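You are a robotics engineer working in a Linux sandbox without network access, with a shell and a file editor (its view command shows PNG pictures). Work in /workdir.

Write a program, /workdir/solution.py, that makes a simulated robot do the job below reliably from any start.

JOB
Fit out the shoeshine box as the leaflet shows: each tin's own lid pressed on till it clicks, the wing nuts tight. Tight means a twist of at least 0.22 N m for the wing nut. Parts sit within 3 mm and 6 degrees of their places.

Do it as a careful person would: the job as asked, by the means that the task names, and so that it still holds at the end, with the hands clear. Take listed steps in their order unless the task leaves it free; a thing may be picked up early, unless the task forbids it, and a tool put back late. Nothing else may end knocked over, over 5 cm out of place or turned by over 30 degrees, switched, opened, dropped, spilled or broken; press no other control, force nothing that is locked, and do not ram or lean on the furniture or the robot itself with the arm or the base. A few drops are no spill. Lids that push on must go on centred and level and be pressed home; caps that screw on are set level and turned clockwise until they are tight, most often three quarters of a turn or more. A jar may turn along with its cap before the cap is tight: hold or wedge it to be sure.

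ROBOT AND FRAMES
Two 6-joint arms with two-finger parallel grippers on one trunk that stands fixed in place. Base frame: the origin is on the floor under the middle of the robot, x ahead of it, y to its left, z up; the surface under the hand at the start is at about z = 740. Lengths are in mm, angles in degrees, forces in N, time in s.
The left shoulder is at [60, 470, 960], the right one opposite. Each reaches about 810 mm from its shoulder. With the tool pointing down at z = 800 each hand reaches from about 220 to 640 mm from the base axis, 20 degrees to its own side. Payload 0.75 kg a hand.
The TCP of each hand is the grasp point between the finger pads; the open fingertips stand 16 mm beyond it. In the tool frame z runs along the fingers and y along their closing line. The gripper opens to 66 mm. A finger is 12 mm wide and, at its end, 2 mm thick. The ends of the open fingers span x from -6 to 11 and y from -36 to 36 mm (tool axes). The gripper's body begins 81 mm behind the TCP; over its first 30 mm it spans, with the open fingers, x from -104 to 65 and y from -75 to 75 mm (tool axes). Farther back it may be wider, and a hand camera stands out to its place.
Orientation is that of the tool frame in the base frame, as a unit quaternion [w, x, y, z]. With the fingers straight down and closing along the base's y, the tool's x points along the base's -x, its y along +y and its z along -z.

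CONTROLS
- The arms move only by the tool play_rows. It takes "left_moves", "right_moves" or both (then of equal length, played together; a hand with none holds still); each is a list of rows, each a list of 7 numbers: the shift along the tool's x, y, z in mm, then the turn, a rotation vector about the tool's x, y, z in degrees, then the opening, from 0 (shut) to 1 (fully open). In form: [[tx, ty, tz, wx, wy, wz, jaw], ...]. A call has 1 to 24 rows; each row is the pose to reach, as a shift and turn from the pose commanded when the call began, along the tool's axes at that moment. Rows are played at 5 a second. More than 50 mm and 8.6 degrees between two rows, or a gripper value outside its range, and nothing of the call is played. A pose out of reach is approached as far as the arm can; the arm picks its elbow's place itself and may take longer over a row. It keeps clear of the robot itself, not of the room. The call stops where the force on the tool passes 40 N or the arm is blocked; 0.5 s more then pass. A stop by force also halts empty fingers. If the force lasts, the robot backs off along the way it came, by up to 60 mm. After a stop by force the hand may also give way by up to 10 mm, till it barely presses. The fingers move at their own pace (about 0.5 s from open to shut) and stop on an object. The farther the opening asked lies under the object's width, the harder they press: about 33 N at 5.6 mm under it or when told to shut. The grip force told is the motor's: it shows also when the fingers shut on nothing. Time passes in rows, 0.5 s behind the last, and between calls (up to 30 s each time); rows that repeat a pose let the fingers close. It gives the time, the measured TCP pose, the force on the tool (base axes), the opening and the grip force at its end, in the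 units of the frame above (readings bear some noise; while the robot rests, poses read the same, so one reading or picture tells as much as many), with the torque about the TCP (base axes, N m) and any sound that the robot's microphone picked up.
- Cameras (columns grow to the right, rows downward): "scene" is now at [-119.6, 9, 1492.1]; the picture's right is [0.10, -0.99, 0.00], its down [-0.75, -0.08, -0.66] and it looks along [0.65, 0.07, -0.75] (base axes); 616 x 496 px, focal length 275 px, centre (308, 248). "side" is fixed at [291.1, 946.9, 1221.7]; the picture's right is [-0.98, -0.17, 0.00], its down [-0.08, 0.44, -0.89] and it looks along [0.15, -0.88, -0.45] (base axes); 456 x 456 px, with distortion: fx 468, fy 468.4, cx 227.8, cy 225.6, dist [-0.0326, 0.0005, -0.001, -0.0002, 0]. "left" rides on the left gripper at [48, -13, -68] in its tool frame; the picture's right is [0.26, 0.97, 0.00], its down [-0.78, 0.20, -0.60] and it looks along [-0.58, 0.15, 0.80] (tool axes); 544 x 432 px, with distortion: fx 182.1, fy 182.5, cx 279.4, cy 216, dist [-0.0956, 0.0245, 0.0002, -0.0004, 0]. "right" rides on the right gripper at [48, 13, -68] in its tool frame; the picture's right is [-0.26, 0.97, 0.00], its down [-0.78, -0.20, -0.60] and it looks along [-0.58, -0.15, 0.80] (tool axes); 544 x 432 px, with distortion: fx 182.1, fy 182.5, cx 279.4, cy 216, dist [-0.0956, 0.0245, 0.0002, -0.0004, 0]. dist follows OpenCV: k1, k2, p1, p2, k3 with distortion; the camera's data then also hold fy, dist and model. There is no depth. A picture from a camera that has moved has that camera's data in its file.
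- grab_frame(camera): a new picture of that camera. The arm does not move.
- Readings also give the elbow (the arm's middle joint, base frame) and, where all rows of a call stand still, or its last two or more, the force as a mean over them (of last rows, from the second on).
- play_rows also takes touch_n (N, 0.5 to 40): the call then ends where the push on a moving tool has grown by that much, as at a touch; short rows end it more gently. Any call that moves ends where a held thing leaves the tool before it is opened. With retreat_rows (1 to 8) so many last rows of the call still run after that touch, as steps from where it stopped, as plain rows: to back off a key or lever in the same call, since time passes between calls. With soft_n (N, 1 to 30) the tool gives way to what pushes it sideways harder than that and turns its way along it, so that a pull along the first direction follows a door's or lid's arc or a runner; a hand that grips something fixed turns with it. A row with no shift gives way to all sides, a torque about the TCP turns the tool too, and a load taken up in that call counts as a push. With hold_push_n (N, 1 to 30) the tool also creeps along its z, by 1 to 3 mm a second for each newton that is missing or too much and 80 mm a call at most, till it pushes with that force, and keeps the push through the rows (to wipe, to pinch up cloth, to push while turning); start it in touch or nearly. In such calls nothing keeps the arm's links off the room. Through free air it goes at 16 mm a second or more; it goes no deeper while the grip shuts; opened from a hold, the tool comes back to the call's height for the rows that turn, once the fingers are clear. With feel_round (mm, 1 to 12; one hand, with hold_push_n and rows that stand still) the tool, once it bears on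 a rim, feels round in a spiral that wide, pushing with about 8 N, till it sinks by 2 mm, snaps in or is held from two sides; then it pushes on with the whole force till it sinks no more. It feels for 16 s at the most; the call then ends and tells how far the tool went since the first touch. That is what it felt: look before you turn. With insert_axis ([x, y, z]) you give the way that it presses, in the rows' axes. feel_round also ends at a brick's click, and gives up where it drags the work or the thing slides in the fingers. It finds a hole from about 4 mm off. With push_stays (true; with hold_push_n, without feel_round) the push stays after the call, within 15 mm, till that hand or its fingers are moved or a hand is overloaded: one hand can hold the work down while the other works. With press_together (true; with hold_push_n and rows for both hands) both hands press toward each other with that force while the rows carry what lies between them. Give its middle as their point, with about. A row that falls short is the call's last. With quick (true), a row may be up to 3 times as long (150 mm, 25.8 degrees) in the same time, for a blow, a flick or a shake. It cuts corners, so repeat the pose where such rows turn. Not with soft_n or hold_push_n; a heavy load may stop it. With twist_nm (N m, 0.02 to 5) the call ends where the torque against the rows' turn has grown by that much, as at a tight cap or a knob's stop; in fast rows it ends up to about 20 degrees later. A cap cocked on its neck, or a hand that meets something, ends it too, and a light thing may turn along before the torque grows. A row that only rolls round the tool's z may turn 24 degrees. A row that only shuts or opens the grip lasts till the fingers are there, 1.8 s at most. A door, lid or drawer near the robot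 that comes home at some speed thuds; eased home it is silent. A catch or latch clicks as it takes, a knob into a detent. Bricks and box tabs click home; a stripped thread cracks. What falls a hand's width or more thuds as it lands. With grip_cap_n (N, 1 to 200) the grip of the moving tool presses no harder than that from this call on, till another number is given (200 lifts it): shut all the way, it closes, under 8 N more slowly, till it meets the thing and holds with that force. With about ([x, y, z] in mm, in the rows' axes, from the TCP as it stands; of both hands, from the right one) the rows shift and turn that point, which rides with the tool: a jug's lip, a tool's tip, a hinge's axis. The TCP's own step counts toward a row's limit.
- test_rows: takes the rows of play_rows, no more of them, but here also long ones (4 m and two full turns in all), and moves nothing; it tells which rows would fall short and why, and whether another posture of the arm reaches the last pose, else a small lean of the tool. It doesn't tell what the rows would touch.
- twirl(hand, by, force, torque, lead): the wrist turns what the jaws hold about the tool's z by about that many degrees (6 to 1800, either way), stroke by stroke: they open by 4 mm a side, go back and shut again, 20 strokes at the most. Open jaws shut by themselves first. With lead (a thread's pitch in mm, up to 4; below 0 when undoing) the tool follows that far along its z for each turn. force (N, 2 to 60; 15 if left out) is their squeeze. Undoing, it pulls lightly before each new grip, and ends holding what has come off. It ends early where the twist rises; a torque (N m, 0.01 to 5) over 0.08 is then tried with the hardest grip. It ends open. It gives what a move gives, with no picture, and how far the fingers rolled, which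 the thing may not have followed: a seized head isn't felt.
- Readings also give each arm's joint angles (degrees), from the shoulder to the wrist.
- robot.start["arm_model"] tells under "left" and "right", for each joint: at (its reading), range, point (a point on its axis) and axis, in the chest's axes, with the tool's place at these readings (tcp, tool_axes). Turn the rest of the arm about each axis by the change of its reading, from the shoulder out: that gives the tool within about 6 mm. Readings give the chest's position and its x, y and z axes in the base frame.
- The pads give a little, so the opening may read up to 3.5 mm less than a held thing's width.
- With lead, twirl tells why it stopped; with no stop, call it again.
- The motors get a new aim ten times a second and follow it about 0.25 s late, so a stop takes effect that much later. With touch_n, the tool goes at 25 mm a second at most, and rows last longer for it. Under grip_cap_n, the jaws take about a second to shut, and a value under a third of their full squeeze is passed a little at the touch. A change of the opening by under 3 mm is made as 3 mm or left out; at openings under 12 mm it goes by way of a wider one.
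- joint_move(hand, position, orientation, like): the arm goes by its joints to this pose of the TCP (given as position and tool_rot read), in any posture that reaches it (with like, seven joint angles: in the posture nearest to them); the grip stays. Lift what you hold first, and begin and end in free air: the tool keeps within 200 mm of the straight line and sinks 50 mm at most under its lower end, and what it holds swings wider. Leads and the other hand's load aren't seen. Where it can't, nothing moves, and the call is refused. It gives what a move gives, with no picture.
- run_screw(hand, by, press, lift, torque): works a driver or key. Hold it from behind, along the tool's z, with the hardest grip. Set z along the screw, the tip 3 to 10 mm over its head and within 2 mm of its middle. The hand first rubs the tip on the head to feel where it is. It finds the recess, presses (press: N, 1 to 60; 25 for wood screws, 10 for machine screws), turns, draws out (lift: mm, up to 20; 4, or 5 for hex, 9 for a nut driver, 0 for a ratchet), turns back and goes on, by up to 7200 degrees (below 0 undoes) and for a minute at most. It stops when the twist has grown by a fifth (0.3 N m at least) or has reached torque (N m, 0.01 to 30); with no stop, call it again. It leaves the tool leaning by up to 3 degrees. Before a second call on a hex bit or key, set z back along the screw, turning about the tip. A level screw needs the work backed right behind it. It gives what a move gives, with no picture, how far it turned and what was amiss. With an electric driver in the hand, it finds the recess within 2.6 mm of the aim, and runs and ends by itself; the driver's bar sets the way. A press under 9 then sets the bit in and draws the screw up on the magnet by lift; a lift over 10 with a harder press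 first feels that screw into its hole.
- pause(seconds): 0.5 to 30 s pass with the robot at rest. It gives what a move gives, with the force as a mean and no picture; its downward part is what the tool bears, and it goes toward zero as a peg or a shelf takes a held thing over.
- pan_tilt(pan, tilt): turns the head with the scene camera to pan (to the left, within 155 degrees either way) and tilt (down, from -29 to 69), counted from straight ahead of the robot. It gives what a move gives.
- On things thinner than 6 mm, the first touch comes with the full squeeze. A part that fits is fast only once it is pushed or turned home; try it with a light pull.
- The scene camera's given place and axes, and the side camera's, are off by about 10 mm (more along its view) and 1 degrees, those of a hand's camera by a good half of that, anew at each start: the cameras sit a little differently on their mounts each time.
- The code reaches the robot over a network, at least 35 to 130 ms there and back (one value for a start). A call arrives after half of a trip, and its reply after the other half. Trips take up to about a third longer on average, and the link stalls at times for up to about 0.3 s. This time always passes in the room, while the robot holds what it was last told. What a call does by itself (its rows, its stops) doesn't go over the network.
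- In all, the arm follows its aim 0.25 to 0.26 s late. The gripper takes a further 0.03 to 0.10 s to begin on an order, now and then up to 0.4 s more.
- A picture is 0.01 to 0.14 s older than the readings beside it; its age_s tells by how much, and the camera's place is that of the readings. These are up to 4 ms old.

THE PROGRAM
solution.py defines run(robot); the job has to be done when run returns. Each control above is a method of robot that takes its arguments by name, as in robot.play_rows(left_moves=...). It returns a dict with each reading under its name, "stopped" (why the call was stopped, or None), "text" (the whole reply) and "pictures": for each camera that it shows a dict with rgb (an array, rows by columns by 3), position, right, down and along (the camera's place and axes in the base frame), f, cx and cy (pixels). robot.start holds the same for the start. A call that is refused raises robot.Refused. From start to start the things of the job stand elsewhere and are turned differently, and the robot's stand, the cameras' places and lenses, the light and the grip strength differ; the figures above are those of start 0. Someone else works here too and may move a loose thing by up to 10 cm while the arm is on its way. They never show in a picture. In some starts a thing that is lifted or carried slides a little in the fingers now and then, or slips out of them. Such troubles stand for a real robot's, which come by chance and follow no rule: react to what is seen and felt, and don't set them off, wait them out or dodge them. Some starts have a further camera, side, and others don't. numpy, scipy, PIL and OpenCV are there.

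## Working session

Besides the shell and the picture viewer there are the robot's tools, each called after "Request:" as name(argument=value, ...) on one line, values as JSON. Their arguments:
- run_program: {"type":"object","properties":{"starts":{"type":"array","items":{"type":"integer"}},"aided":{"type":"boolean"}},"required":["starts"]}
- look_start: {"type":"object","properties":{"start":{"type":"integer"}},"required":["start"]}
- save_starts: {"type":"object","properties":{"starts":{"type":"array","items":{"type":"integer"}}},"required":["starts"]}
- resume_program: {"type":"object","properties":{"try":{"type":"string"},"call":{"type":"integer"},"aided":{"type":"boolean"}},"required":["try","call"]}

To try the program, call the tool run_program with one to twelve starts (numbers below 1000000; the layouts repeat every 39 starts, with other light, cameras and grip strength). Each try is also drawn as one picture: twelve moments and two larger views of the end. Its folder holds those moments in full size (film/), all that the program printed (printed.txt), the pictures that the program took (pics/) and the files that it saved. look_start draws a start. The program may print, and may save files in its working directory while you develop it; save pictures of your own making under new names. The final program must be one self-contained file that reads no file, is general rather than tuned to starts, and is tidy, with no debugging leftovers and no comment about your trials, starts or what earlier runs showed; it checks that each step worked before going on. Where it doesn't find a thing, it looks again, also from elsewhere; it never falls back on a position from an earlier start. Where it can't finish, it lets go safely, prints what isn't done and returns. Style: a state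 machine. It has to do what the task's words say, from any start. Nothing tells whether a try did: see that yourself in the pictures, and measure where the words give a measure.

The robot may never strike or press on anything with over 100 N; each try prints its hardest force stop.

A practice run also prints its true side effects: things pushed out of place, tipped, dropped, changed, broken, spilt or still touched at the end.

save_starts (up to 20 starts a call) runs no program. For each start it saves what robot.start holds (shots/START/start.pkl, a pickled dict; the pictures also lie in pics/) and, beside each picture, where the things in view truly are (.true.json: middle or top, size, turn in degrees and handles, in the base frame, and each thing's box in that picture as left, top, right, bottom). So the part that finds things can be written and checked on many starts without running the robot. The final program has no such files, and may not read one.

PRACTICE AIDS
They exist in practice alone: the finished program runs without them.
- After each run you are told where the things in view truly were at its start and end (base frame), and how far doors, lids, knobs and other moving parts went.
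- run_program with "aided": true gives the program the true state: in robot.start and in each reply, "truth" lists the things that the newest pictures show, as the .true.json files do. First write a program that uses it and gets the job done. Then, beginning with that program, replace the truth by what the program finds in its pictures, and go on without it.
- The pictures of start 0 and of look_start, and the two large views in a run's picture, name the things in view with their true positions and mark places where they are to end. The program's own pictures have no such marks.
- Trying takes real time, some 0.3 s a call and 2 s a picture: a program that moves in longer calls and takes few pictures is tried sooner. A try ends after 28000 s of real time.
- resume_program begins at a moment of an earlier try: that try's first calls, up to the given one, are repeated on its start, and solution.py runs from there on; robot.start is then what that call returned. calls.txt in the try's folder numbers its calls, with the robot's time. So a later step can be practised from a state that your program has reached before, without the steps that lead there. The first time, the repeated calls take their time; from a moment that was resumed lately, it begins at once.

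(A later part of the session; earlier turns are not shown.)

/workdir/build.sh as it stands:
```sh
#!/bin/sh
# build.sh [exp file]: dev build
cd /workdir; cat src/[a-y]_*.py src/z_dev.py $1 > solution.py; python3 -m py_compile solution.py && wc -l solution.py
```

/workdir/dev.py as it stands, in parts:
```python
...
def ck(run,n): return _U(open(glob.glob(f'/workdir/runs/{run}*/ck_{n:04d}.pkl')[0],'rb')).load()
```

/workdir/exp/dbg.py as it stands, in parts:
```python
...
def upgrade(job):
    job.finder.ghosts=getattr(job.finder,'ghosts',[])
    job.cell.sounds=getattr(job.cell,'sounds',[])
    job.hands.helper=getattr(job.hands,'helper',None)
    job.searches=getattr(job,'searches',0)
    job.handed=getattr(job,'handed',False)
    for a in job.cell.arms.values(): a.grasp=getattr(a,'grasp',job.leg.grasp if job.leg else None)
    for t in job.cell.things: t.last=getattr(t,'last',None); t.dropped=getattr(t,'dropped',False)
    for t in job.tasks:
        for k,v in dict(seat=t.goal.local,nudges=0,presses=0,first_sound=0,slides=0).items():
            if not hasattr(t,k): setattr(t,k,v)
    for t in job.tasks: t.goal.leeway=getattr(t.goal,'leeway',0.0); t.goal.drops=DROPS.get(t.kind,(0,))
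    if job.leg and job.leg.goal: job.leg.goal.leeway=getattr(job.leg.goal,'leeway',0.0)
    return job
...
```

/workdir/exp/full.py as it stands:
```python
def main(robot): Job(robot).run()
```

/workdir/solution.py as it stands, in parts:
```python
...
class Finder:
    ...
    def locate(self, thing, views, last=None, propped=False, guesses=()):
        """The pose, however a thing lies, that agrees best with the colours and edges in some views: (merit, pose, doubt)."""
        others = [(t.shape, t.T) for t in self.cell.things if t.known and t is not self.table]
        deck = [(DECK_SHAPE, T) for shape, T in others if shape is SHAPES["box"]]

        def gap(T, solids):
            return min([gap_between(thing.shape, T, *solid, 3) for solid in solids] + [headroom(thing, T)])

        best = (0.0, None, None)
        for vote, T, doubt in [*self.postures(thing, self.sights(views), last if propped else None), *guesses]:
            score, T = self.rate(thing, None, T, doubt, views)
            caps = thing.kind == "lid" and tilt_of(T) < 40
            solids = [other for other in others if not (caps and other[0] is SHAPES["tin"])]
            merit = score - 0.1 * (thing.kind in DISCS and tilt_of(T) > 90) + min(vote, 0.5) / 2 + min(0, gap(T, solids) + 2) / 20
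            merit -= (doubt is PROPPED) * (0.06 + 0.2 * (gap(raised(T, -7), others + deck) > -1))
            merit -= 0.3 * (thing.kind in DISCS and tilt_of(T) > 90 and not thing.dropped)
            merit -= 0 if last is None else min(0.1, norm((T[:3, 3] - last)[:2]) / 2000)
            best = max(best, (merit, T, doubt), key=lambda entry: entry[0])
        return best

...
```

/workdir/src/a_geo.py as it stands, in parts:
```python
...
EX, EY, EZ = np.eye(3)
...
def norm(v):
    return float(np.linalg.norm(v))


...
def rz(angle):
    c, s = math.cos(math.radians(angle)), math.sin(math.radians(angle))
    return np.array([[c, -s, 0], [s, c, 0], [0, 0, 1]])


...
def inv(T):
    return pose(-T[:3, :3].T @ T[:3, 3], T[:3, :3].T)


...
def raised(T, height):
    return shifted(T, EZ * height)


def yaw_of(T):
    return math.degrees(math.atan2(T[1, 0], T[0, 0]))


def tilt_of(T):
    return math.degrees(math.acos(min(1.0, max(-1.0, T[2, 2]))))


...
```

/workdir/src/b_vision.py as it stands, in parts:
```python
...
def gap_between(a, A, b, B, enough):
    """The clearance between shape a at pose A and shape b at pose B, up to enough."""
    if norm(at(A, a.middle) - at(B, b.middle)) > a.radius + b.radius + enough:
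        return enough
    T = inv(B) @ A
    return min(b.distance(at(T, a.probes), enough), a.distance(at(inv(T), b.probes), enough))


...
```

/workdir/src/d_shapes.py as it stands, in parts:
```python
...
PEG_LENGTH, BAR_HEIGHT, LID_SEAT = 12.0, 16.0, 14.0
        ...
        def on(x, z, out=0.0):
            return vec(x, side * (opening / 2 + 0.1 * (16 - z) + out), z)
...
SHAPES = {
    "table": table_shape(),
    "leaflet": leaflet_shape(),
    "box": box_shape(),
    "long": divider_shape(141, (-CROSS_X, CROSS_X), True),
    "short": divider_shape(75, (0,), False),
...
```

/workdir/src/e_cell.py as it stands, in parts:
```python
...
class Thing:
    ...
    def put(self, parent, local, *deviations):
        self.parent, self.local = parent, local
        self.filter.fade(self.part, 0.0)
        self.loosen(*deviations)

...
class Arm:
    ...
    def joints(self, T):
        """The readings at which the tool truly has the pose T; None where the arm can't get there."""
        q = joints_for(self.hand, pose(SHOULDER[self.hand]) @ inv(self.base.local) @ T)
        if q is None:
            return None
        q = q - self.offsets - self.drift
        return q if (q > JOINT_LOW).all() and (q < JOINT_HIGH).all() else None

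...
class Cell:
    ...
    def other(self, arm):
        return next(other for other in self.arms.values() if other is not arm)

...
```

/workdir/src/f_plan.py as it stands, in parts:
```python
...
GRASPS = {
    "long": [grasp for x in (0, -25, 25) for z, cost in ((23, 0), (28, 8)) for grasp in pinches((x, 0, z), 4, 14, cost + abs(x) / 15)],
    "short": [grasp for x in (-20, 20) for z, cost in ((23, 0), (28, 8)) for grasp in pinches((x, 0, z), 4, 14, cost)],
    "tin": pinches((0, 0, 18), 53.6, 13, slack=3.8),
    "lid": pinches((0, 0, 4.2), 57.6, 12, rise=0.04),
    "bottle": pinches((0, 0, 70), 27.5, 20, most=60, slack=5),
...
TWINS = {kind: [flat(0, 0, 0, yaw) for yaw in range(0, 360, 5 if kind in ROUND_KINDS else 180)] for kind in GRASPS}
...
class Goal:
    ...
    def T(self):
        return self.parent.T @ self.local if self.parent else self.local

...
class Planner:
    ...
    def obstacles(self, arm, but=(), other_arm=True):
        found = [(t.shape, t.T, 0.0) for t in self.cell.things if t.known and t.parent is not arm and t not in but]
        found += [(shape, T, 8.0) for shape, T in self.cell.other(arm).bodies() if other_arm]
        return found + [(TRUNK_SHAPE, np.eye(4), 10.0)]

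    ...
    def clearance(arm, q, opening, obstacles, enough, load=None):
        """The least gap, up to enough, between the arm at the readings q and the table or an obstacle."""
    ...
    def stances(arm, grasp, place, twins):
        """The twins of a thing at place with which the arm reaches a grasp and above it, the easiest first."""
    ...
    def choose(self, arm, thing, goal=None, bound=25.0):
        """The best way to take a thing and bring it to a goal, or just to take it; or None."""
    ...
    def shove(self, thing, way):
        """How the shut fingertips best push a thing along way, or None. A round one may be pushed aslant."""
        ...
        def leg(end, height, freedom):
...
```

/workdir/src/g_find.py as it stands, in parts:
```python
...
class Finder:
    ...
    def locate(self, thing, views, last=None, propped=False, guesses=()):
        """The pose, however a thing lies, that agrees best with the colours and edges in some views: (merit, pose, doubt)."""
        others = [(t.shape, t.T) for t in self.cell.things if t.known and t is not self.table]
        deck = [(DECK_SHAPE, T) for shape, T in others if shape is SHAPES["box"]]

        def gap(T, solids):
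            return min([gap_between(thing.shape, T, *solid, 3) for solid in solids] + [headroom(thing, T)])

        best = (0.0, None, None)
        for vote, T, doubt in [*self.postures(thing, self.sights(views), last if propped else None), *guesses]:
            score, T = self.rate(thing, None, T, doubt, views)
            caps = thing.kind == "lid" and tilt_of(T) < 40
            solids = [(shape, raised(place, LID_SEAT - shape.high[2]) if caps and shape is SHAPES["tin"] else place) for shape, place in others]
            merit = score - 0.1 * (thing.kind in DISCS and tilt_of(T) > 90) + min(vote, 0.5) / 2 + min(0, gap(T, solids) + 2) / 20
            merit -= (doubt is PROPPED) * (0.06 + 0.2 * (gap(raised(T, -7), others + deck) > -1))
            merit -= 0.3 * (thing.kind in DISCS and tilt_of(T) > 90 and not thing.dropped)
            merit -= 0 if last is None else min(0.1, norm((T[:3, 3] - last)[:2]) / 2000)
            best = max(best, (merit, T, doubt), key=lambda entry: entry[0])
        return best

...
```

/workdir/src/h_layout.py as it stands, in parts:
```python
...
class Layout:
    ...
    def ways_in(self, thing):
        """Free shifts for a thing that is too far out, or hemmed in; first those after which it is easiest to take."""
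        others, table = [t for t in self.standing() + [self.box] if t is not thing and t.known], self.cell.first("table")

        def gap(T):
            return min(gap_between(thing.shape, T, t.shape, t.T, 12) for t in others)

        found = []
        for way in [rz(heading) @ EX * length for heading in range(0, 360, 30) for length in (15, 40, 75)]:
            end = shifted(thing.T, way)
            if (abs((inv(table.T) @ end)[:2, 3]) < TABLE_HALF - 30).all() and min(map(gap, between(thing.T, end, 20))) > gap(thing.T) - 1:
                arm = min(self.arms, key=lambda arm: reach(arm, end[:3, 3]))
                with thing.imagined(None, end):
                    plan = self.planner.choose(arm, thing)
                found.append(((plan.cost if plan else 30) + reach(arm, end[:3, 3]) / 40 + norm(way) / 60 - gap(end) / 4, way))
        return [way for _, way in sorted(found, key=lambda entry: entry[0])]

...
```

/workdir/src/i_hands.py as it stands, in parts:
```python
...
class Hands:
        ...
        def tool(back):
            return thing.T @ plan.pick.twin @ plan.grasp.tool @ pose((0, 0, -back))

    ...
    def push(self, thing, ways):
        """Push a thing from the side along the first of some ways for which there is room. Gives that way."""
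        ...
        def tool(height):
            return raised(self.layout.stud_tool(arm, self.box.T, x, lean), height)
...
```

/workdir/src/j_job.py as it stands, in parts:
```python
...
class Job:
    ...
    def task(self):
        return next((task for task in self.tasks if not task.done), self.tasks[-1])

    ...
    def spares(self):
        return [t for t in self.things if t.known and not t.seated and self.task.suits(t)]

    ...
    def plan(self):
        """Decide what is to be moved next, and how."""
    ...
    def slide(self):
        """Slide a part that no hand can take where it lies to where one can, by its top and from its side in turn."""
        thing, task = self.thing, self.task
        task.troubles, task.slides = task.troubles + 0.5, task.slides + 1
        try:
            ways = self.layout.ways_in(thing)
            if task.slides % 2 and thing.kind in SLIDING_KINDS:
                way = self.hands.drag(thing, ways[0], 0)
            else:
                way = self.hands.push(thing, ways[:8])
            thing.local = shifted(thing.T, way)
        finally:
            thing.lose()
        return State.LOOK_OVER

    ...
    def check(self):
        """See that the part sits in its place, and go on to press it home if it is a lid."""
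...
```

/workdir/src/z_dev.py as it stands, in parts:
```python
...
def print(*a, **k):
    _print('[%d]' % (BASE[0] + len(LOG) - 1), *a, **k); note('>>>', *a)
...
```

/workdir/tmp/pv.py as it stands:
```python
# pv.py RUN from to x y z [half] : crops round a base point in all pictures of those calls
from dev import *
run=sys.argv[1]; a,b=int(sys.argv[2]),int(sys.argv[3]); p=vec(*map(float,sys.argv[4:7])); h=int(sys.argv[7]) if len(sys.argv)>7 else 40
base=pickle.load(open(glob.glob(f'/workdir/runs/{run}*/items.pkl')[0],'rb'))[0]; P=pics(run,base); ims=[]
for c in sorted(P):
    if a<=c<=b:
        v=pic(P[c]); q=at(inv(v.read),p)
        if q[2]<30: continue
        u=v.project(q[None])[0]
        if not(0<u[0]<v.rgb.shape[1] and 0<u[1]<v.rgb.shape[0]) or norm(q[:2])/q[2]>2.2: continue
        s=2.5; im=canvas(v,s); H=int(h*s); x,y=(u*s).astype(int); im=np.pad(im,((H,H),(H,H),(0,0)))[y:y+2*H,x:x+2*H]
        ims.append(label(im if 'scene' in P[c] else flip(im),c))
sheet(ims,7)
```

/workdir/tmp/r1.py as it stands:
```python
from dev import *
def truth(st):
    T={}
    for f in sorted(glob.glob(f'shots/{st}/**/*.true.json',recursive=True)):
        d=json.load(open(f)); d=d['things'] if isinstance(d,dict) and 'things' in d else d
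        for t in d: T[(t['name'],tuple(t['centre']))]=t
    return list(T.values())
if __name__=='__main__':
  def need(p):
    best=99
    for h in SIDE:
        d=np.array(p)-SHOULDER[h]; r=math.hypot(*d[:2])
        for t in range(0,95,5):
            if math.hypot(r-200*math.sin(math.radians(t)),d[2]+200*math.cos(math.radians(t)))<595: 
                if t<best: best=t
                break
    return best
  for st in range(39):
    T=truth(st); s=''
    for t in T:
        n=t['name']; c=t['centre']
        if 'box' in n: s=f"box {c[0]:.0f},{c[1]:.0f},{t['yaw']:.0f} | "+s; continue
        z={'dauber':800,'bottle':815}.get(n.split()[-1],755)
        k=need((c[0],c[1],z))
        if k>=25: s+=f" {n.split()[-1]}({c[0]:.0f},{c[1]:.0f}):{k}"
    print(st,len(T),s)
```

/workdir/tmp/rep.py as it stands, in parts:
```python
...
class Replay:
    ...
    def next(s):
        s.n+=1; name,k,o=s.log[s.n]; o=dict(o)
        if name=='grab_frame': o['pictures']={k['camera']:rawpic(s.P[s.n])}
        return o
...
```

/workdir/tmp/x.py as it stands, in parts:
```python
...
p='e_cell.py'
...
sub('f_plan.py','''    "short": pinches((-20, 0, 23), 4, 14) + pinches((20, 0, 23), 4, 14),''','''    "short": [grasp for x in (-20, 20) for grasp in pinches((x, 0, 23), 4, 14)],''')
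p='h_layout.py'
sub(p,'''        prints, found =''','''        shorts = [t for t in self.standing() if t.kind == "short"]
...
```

```bash
cd /workdir; cat > tmp/e1.py <<'E'
from tmp.ed import *
sub('g_find','''            solids = [(shape, raised(place, LID_SEAT - shape.high[2]) if caps and shape is SHAPES["tin"] else place) for shape, place in others]
''','''            solids = [other for other in others if not (caps and other[0] is SHAPES["tin"])]
            on_tins = [(inv(place) @ T)[:3, 3] for shape, place in others if caps and shape is SHAPES["tin"]]
            score -= max([LID_SEAT - 2 - on[2] for on in on_tins if norm(on[:2]) < 15] + [0]) / 20
''')
E
./py tmp/e1.py; cat > tmp/n3.py <<'E'
from rp import *
job=ck(sys.argv[1],int(sys.argv[2]))
P=job.planner; L=job.layout; task=job.task
t0=time.time(); s=job.plan(); print(s,job.thing.name,job.thing.known and job.thing.T[:3,3],job.leg and (job.leg.arm.hand,job.leg.cost,job.leg.goal and job.leg.goal.T[:3,3]),time.time()-t0)
for th in job.spares():
    print(th.name,th.T[:3,3],[ (a.hand,(p:=P.choose(a,th)) and p.cost) for a in L.arms])
    ways=L.ways_in(th)
    for w in ways[:8]:
        sh=P.shove(th,w); print('  ',w,sh and (sh.arm.hand,sh.tool[:3,3],tilt_of(sh.tool)))
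E
./py tmp/n3.py 068_start280 697; sed -n 1,60p src/d_skins.py | head -5;  grep -n "def seek" -A32 src/d_skins.py; grep -n "^class Sight" -A62 src/d_skins.py
```

```text
State.TRACE wing nut False None 1.9550323486328125e-05
wing nut [ 450.54 -431.75  740.  ] [('left', None), ('right', 0.0)]
   [-75.   0.   0.] ('right', array([ 474.03, -429.39,  768.4 ]), 180.0)
   [-64.95 -37.5    0.  ] ('right', array([ 464.1 , -421.53,  768.  ]), 180.0)
   [-40.   0.   0.] ('right', array([ 474.03, -429.39,  768.4 ]), 180.0)
   [-34.64 -20.     0.  ] ('right', array([ 464.1 , -421.53,  768.  ]), 180.0)
   [-15.   0.   0.] ('right', array([ 474.03, -429.39,  768.4 ]), 180.0)
   [-12.99  -7.5    0.  ] ('right', array([ 464.1 , -421.53,  768.  ]), 180.0)
   [-12.99   7.5    0.  ] ('right', array([ 471.05, -446.37,  768.4 ]), 180.0)
   [ -7.5  -12.99   0.  ] ('right', array([ 466.67, -415.09,  759.29]), 175.0)


# ---------------------------------------------------------------- finding things by their colours

# Each paint beside the table's: log lightness, red over green, green over blue; then the spread of each.
183:def seek(sights, skin, allowed, heights=(TABLE_Z,), count=5):
184-    """The best few poses for a skin, with their votes, wherever allowed(points) lets it be."""
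185-    pitch = float(np.clip(skin.width / 4, 4.5, 20))
186-    swing = min(30.0, 1.5 * math.degrees(pitch / skin.extent))
187-    spots = corners(np.arange(200, 900, pitch), np.arange(-700, 700, pitch), heights)
188-    spots = spots[allowed(spots)]
189-    yaws = np.arange(-skin.turns / 2, skin.turns / 2 + 1e-3, swing)
190-    places = np.column_stack([np.repeat(spots, len(yaws), 0), np.tile(yaws, len(spots))]).astype(np.float32)
191-    for used, kept in ((4, 8000), (16, 900), (None, 300)):
192-        if len(places):
193-            parts = np.array_split(places, 1 + len(places) // 20000)
194-            places = leading(places, np.hstack([poll(sights, skin, part, used) for part in parts]), kept)
195-    found = []
196-    while len(places) and len(found) < count:
197-        close = np.linalg.norm(places[:, :2] - places[0, :2], axis=1) < 4 * pitch
198-        close &= abs(wrap(places[:, 3] - places[0, 3], max(skin.turns, 180))) < 3 * swing
199-        group, places = places[close][:6], places[~close]
200-        for scale in (0.5, 0.25, 0.12):
201-            jitter = RANDOM.normal(size=(60, 4)) * vec(pitch, pitch, 10 * (len(heights) > 1), min(swing, skin.turns)) * scale
202-            group = np.vstack([group, np.resize(group, jitter.shape) + jitter])
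203-            votes = poll(sights, skin, group)
204-            group = group[np.argsort(-votes)[:6]]
205-        found.append((float(votes.max()), flat(*group[0]) @ skin.rest))
206-    return [entry for entry in found if entry[0] > max(vote for vote, _ in found) - 0.3]
207-
208-
209-DISC_PAINTS = {"black": ("black", "black", "lacquer"), "brown": ("brown", "brown", "tan"), "neutral": ("steel", "cream", "ivory")}
210-
211-
212-@functools.lru_cache(maxsize=None)
213-def skin_of(kind, colour=None, rest=UPRIGHT):
214-    if kind == "tin":
215-        band, polish, lacquer = DISC_PAINTS[colour]
91:class Sight:
92-    """A view made ready for a search: its colours beside the table's, and how far it sees past known things."""
93-
94-    def __init__(self, view, screens):
95-        self.view, self.eye = view, view.frame().T
96-        self.rays = view.rays(np.stack(np.meshgrid(np.arange(0, view.width, 3), np.arange(0, view.height, 3)), -1))
97-        self.depth = np.full(self.rays.shape[:2], np.inf, np.float32)
98-        self.backdrop = np.full(self.depth.shape + (6,), 9.0, np.float32)
99-        for screen in screens:
100-            self.cover(*screen)
101-        sinking = self.rays @ self.eye[2, :3]
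102-        reach = (self.eye[2, 3] - TABLE_Z) / np.maximum(-sinking, 1e-3)
103-        spots = at(self.eye, self.rays * reach[..., None])
104-        bare = (reach < self.depth) & (abs(spots[..., 0] - 510) < 190) & (abs(spots[..., 1]) < 570)
105-        self.usable = bare.sum() > 100
106-        self.colours = np.log(view.tone + 0.04) @ np.array([[1 / 3, 1, 0], [1 / 3, -1, 1], [1 / 3, 0, -1]], np.float32)
107-        samples = self.colours[::3, ::3][bare | ~self.usable]
108-        table = np.diag(np.percentile(samples, (55, 25, 25), axis=0))
109-        for _ in range(6):
110-            table = np.average(samples, 0, likeness(samples - table, PAINTS["table"]))
111-        self.colours -= table.astype(np.float32)
112-        self.burnt = np.where(view.tone[..., 1] > 0.95, 5 * ANY_COLOUR, 0)
113-        backdrop = cv2.resize(self.backdrop, (view.width, view.height), interpolation=cv2.INTER_NEAREST)
114-        self.bare = np.minimum(bareness(self.colours) + likeness(self.colours, backdrop), np.where(self.burnt, ANY_COLOUR, np.inf))
115-
116-    def cover(self, shape, T, margin):
117-        """Put in a known shape at the pose T (camera's frame)."""
118-        middle, back = at(T, shape.middle), inv(T)
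119-        across = np.linalg.norm(np.cross(self.rays, middle), axis=2) / np.linalg.norm(self.rays, axis=2)
120-        near = across < shape.radius + 3 * margin
121-        if near.any():
122-            found = np.full(self.depth.shape, np.inf)
123-            found[near] = shape.depths(back[:3, 3], self.rays[near] @ back[:3, :3].T, margin + 1.5)
124-            self.backdrop[found < self.depth] = PAINTS.get(BACKDROPS.get(shape), 9.0)
125-            self.depth = np.minimum(self.depth, found)
126-
127-    def locate(self, points):
128-        """The pixels (rows, columns) of points in the camera's frame, and which of them can be seen."""
129-        pixels = self.view.project(points)
130-        seen = (points[..., 2] > 12) & self.view.inside(pixels)
131-        u, v = np.moveaxis(np.where(seen[..., None], pixels + 0.5, 0).astype(np.int32), -1, 0)
132-        return (v, u), seen & (points[..., 2] < self.depth[(v + 1) // 3, (u + 1) // 3])
133-
134-    def agreement(self, skin, places, count=None):
135-        """For each place (x, y, z, yaw): the votes for a skin there, and the share of it that can be seen."""
136-        back, angles = inv(self.eye), np.radians(places[:, 3:])
137-        cos, sin = np.cos(angles), np.sin(angles)
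138-
139-        def turned(v):
140-            return np.stack([cos * v[:, 0] - sin * v[:, 1], sin * v[:, 0] + cos * v[:, 1], 0 * cos + v[:, 2]], -1)
141-
142-        toward = self.eye[:3, 3] - places[:, :3]
143-        toward /= np.linalg.norm(toward, axis=1, keepdims=True)
144-        facing = np.maximum(np.einsum("hnd,hd->hn", turned(skin.normals[:count]), toward), 0)
145-        facing /= facing.sum(1, keepdims=True) + 1e-6
146-        index, seen = self.locate(at(back, places[:, None, :3] + turned(skin.points[:count])))
147-        paints, bare = skin.paints[:count], self.bare[index]
148-        like = likeness(self.colours[index], paints) + self.burnt[index] * (paints[:, 0] > 0.3)
149-        votes = ((like - bare - 0.5 * ANY_COLOUR) / (like + bare + ANY_COLOUR) * facing * seen).sum(1)
150-        share = (facing * seen).sum(1)
151-        if skin.glossy:
152-            votes = np.maximum(votes, 0.25 * votes)
153-        if count is None and skin.turns != 40:
```

```bash
cd /workdir; ./py tmp/n3.py 068_start275 764 | head -3; cat > tmp/n4.py <<'E'
from rp import *
job=ck('068_start280',697); nut=next(t for t in job.things if t.lost); nut.put(None,nut.last,1,1,0,0,0,1); nut.last=None
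P=job.planner; L=job.layout
for th in [nut]:
    ways=L.ways_in(th)
    for w in ways[:8]:
        sh=P.shove(th,w); print('  ',w,sh and (sh.arm.hand,sh.tool[:3,3],tilt_of(sh.tool)))
print(job.plan(),job.thing.T[:3,3])
job=ck('068_start279',549); print(job.check(), job.task.presses); job.task.presses=2; job.task.thing.local=job.task.seat
try: print(job.check())
except Trouble as t: print(t)
job=ck('068_start279',549); job.task.thing.local=job.task.seat; job.cell.sounds.append('snap'); print(job.check(),job.cell.sounds)
E
./py tmp/n4.py; sed -i 's/first_sound=0,//' exp/dbg.py; timeout 500 ./py tmp/lo.py 068_start279 513 "[514,517,519,523,525]"
```

```text
State.APPROACH wing nut [ 312.24 -189.78  740.  ] ('right', np.float64(4.265444833325417), array([422.31,  41.62, 878.08])) 3.27732253074646
wing nut [ 312.24 -189.78  740.  ] [('left', None), ('right', 0.0)]
   [ -7.5  -12.99   0.  ] ('right', array([ 322.47, -176.22,  768.  ]), 180.0)
   [-37.5  -64.95   0.  ] None
   [-64.95 -37.5    0.  ] None
   [-20.   -34.64   0.  ] None
   [-34.64 -20.     0.  ] None
   [-40.   0.   0.] None
   [-75.   0.   0.] None
   [-34.64  20.     0.  ] None
   [-64.95  37.5    0.  ] None
State.APPROACH [ 450.54 -431.75  740.  ]
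State.NUDGE 0
the black lid does not click
State.LOOK_OVER []
black lid [345.35  16.59 835.57]
2 0.68 (array([ 608., -589.,  745.]), 0) (3, 3, 0.02, 0.02, 0.02, 0.02) 2s
3 0.84 (array([ 476., -103.,  765.]), 4) (5, 5, 5, 10, 10, 10) 19s
4 0.81 (array([466.,  87., 763.]), 10) (5, 5, 5, 10, 10, 10) 32s
5 0.90 (array([360., 199., 747.]), 177) (5, 5, 5, 10, 10, 10) 36s
```

```bash
cd /workdir; cat > tmp/n4.py <<'E'
from rp import *
job=ck('068_start280',697); nut=next(t for t in job.things if t.lost); nut.put(None,nut.last,1,1,0,0,0,1); nut.last=None
P=job.planner; L=job.layout
print((inv(job.box.T)@nut.T)[:3,3], yaw_of(inv(job.box.T)@nut.T), nut.shape.low, nut.shape.high, gap_between(nut.shape,nut.T,job.box.shape,job.box.T,50))
arm=job.cell.arms['right']
for w in (-job.box.T[:3,0]*40, job.box.T[:3,0]*40,job.box.T[:3,0]*75, rz(-20)@job.box.T[:3,0]*60):
    print(w,P.shove(nut,w))
for g in GRASPS['nut']:
    for s in P.stances(arm,g,nut.T,TWINS['nut']):
        q=arm.joints(s.tool); print(round(g.cost,1),round(s.cost,1),round(P.clearance(arm,q,g.wide,P.obstacles(arm,[nut]),10),1),end=' | ')
E
./py tmp/n4.py; ./py tmp/pv.py 068_start280 690 712 351 -57 750 60
```

```text
[ 98.48 -97.85   0.04] 32.0190706607035 [-18.   -8.8   0. ] [18.   8.8 19.4] 1.1818449328774392
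[-9.96 38.74  0.  ] Shove(arm=<dev.Arm object at 0x7f32895fbb10>, tool=array([[  0.98,  -0.  ,   0.17, 347.23],
       [ -0.  ,  -1.  ,  -0.  , -79.17],
       [  0.17,   0.  ,  -0.98, 766.87],
       [  0.  ,   0.  ,   0.  ,   1.  ]]), stroke=array([-14.68,  57.14,   0.01]))
[  9.96 -38.74  -0.  ] Shove(arm=<dev.Arm object at 0x7f3288cf0830>, tool=array([[  0.97,  -0.17,   0.17, 335.89],
       [ -0.17,  -0.98,  -0.03, -32.7 ],
       [  0.17,   0.  ,  -0.98, 766.87],
       [  0.  ,   0.  ,   0.  ,   1.  ]]), stroke=array([ 12.2 , -47.46,  -0.01]))
[ 18.67 -72.64  -0.01] Shove(arm=<dev.Arm object at 0x7f32895fbb10>, tool=array([[  0.98,  -0.  ,   0.17, 335.73],
       [ -0.  ,  -1.  ,  -0.  , -34.45],
       [  0.17,   0.  ,  -0.98, 766.87],
       [  0.  ,   0.  ,   0.  ,   1.  ]]), stroke=array([ 20.66, -80.39,  -0.01]))
[ -5.84 -59.71  -0.01] Shove(arm=<dev.Arm object at 0x7f32895fbb10>, tool=array([[  0.95,   0.17,   0.25, 342.93],
       [  0.17,  -0.98,   0.04, -33.16],
       [  0.26,   0.  ,  -0.97, 765.54],
       [  0.  ,   0.  ,   0.  ,   1.  ]]), stroke=array([ -6.62, -67.68,  -0.01]))
4.2 0.0 -4.7 | 4.2 0.0 -4.7 | 3.3 0.0 -4.8 | 3.3 0.0 -5.3 | 2.5 0.0 -4.8 | 2.5 0.0 -7.3 | 1.9 0.0 -4.8 | 1.9 0.0 -6.8 | 1.3 0.0 -4.7 | 1.3 0.0 -6.6 | 0.8 0.0 -4.6 | 0.8 0.0 -6.7 | 0.5 0.0 -4.7 | 0.5 0.0 -7.2 | 0.2 0.0 -4.8 | 0.2 0.0 -7.3 | 0.1 0.0 -7.4 | 0.1 0.0 -7.5 | 0.0 0.0 -7.6 | 0.0 0.0 -7.6 | 0.1 0.0 -7.5 | 0.1 0.0 -7.4 | 0.2 0.0 -7.3 | 0.2 0.0 -7.0 | 0.5 0.0 -7.0 | 0.5 0.0 -6.5 | 0.8 0.0 -6.7 | 0.8 0.0 -4.8 | 1.3 0.0 -6.6 | 1.3 0.0 -4.7 | 1.9 0.0 -6.8 | 1.9 0.0 -4.8 | 2.5 0.0 -7.3 | 2.5 0.0 -4.8 | 3.3 0.0 -7.6 | 3.3 0.0 -4.8 | 4.2 0.0 -7.7 | 4.2 0.0 -4.8 | 5.2 0.0 -9.6 | 4.3 0.0 -9.6 | 4.3 1.8 -9.3 | 3.5 0.0 -4.8 | 3.5 0.5 -8.7 | 2.9 0.0 -5.3 | 2.9 0.0 -7.5 | 2.3 0.0 -4.8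 | 2.3 0.0 -7.7 | 1.8 0.0 -4.8 | 1.8 0.0 -7.7 | 1.5 0.0 -4.8 | 1.5 0.0 -7.7 | 1.2 0.0 -4.8 | 1.2 0.0 -7.5 | 1.1 0.0 -4.8 | 1.1 0.0 -6.9 | 1.0 0.0 -4.8 | 1.0 0.0 -6.3 | 1.1 0.0 -6.3 | 1.1 0.0 -6.4 | 1.2 0.0 -6.3 | 1.2 0.0 -4.8 | 1.5 0.0 -7.7 | 1.5 0.0 -4.8 | 1.8 0.0 -7.7 | 1.8 0.0 -4.8 | 2.3 0.0 -7.7 | 2.3 0.0 -4.8 | 2.9 0.0 -5.3 | 2.9 0.0 -7.5 | 3.5 0.0 -4.8 | 3.5 0.3 -7.1 | 4.3 0.0 -5.2 | 4.3 1.3 -7.7 | 5.2 0.0 -9.6 | 5.2 0.0 -8.6 | 5.2 0.0 -3.2 | 4.3 0.0 -8.3 | 4.3 0.0 -3.3 | 3.5 0.0 -7.8 | 3.5 0.0 -3.4 | 2.9 0.0 -5.0 | 2.9 0.0 -4.7 | 2.3 0.0 -4.8 | 2.3 0.0 -4.7 | 1.8 0.0 -4.6 | 1.8 0.0 -6.6 | 1.5 0.0 -7.5 | 1.5 0.0 -6.9 | 1.2 0.0 -7.4 | 1.2 0.0 -7.1 | 1.1 0.0 -7.4 | 1.1 0.0 -7.2 | 1.0 0.0 -7.4 | 1.0 0.0 -7.4 | 1.1 0.0 -7.5 | 1.1 0.0 -7.4 | 1.2 0.0 -7.1 | 1.2 0.0 -7.4 | 1.5 0.0 -6.9 | 1.5 0.0 -7.5 | 1.8 0.0 -6.6 | 1.8 0.0 -7.3 | 2.3 0.0 -6.7 | 2.3 0.0 -6.8 | 2.9 0.0 -6.0 | 2.9 0.0 -4.8 | 3.5 0.0 -4.8 | 3.5 0.0 -4.6 | 4.3 0.0 -4.2 | 4.3 0.0 -8.3 | 5.2 0.0 -3.1 | 5.2 0.0 -8.6 | 8.2 0.1 -7.9 | 7.3 0.0 -7.9 | 6.5 0.0 -7.9 | 5.9 0.0 -7.9 | 5.9 2.3 -5.5 | 5.3 0.0 -8.0 | 5.3 0.5 -4.8 | 4.8 0.0 -5.3 | 4.8 0.0 -4.8 | 4.5 0.0 -4.7 | 4.5 0.0 -4.8 | 4.2 0.0 -4.7 | 4.2 0.0 -4.8 | 4.1 0.0 -4.8 | 4.1 0.0 -4.8 | 4.0 0.0 -4.8 | 4.0 0.0 -4.8 | 4.1 0.0 -4.8 | 4.1 0.0 -4.8 | 4.2 0.0 -4.8 | 4.2 0.0 -4.8 | 4.5 0.0 -4.8 | 4.5 0.0 -4.7 | 4.8 0.0 -4.8 | 4.8 0.0 -4.7 | 5.3 0.0 -6.4 | 5.3 0.3 -4.7 | 5.9 0.0 -7.9 | 5.9 1.7 -4.8 | 6.5 0.0 -7.9 | 7.3 0.0 -7.9 | 8.2 0.1 -7.9 | 8.2 0.0 -0.3 | 7.3 0.0 -0.4 | 7.3 1.0 -8.4 | 6.5 0.0 -0.6 | 6.5 0.2 -8.4 | 5.9 0.0 -8.0 | 5.9 0.0 -0.6 | 5.3 0.0 -6.1 | 5.3 0.0 -0.7 | 4.8 0.0 -6.0 | 4.8 0.0 -2.9 | 4.5 0.0 -5.1 | 4.5 0.0 -4.5 | 4.2 0.0 -6.4 | 4.2 0.0 -6.8 | 4.1 0.0 -7.6 | 4.1 0.0 -7.6 | 4.0 0.0 -7.6 | 4.0 0.0 -7.6 | 4.1 0.0 -7.6 | 4.1 0.0 -7.6 | 4.2 0.0 -7.4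 | 4.2 0.0 -7.3 | 4.5 0.0 -7.0 | 4.5 0.0 -6.8 | 4.8 0.0 -5.8 | 4.8 0.0 -5.5 | 5.3 0.0 -4.4 | 5.3 0.0 -5.2 | 5.9 0.0 -1.8 | 5.9 0.0 -5.8 | 6.5 0.0 -0.5 | 6.5 0.1 -8.4 | 7.3 0.0 -0.4 | 7.3 0.7 -8.4 | 8.2 0.0 -0.2 | 
```

View /workdir/tmp/a.png

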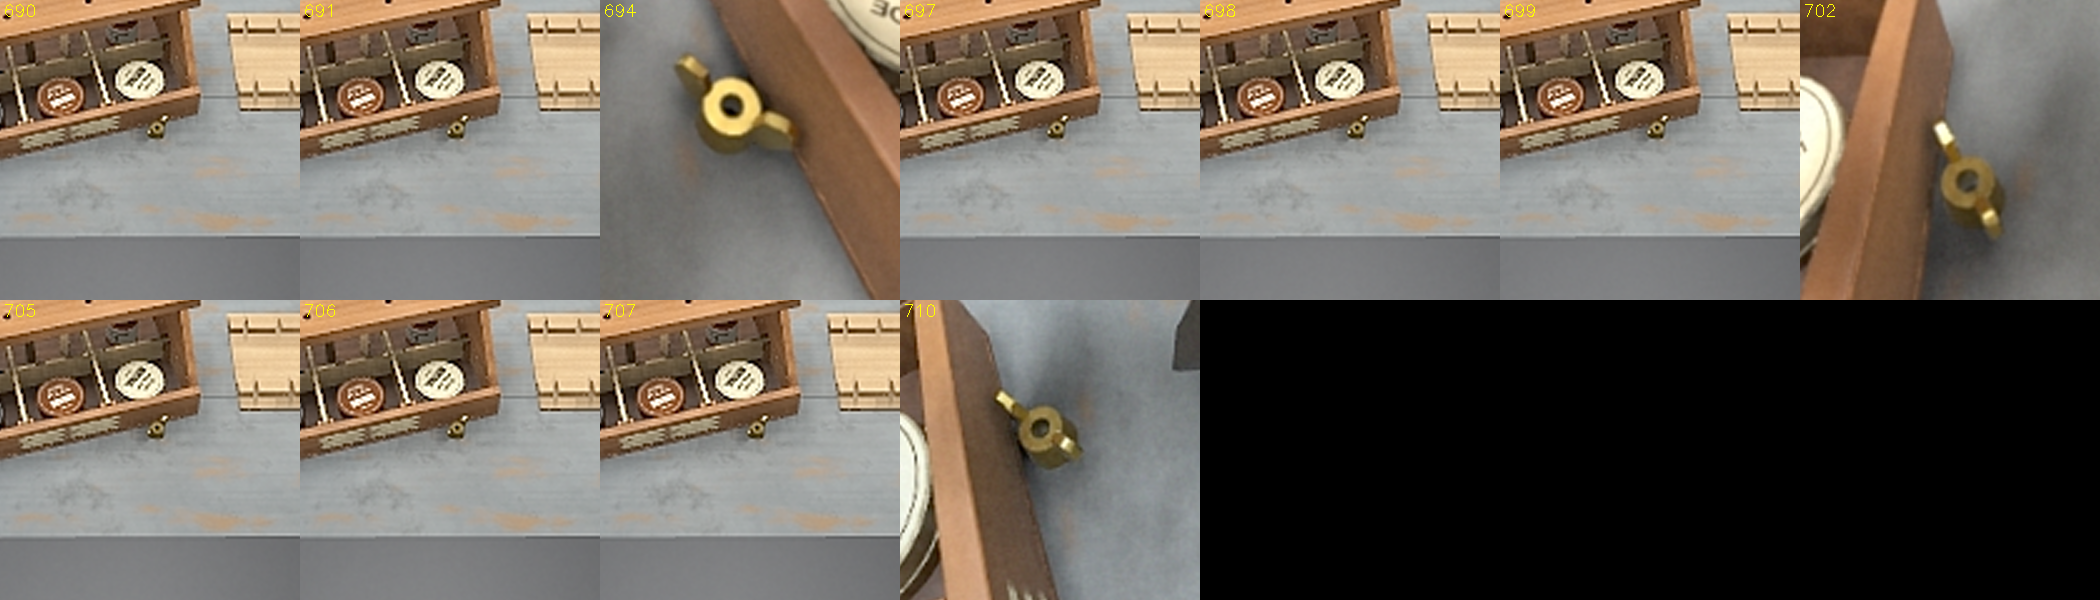

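```bash
cd /workdir; cat > tmp/e1.py <<'E'
from tmp.ed import *
sub('h_layout','for way in [rz(heading) @ EX * length for heading','for way in [rz(heading) @ self.box.T[:3, 0] * length for heading')
sub('j_job','self.hands.push(thing, ways[:8])','self.hands.push(thing, ways)')
E
./py tmp/e1.py; cat > tmp/n4.py <<'E'
from rp import *
job=ck('068_start280',697); nut=next(t for t in job.things if t.lost); nut.put(None,nut.last,1,1,0,0,0,1); nut.last=None
P=job.planner; L=job.layout; t0=time.time()
ways=L.ways_in(nut); print(len(ways),time.time()-t0)
print(next(((k,w,s.tool[:3,3]) for k,w in enumerate(ways) if (s:=P.shove(nut,w))),None),time.time()-t0)
E
./py tmp/n4.py; ./build.sh "exp/dbg.py exp/full.py"
```

```text
21 1.7266175746917725
(1, array([-20.15, -72.24,  -0.01]), array([346.76, -36.  , 764.56])) 6.878246545791626
3477 solution.py
```

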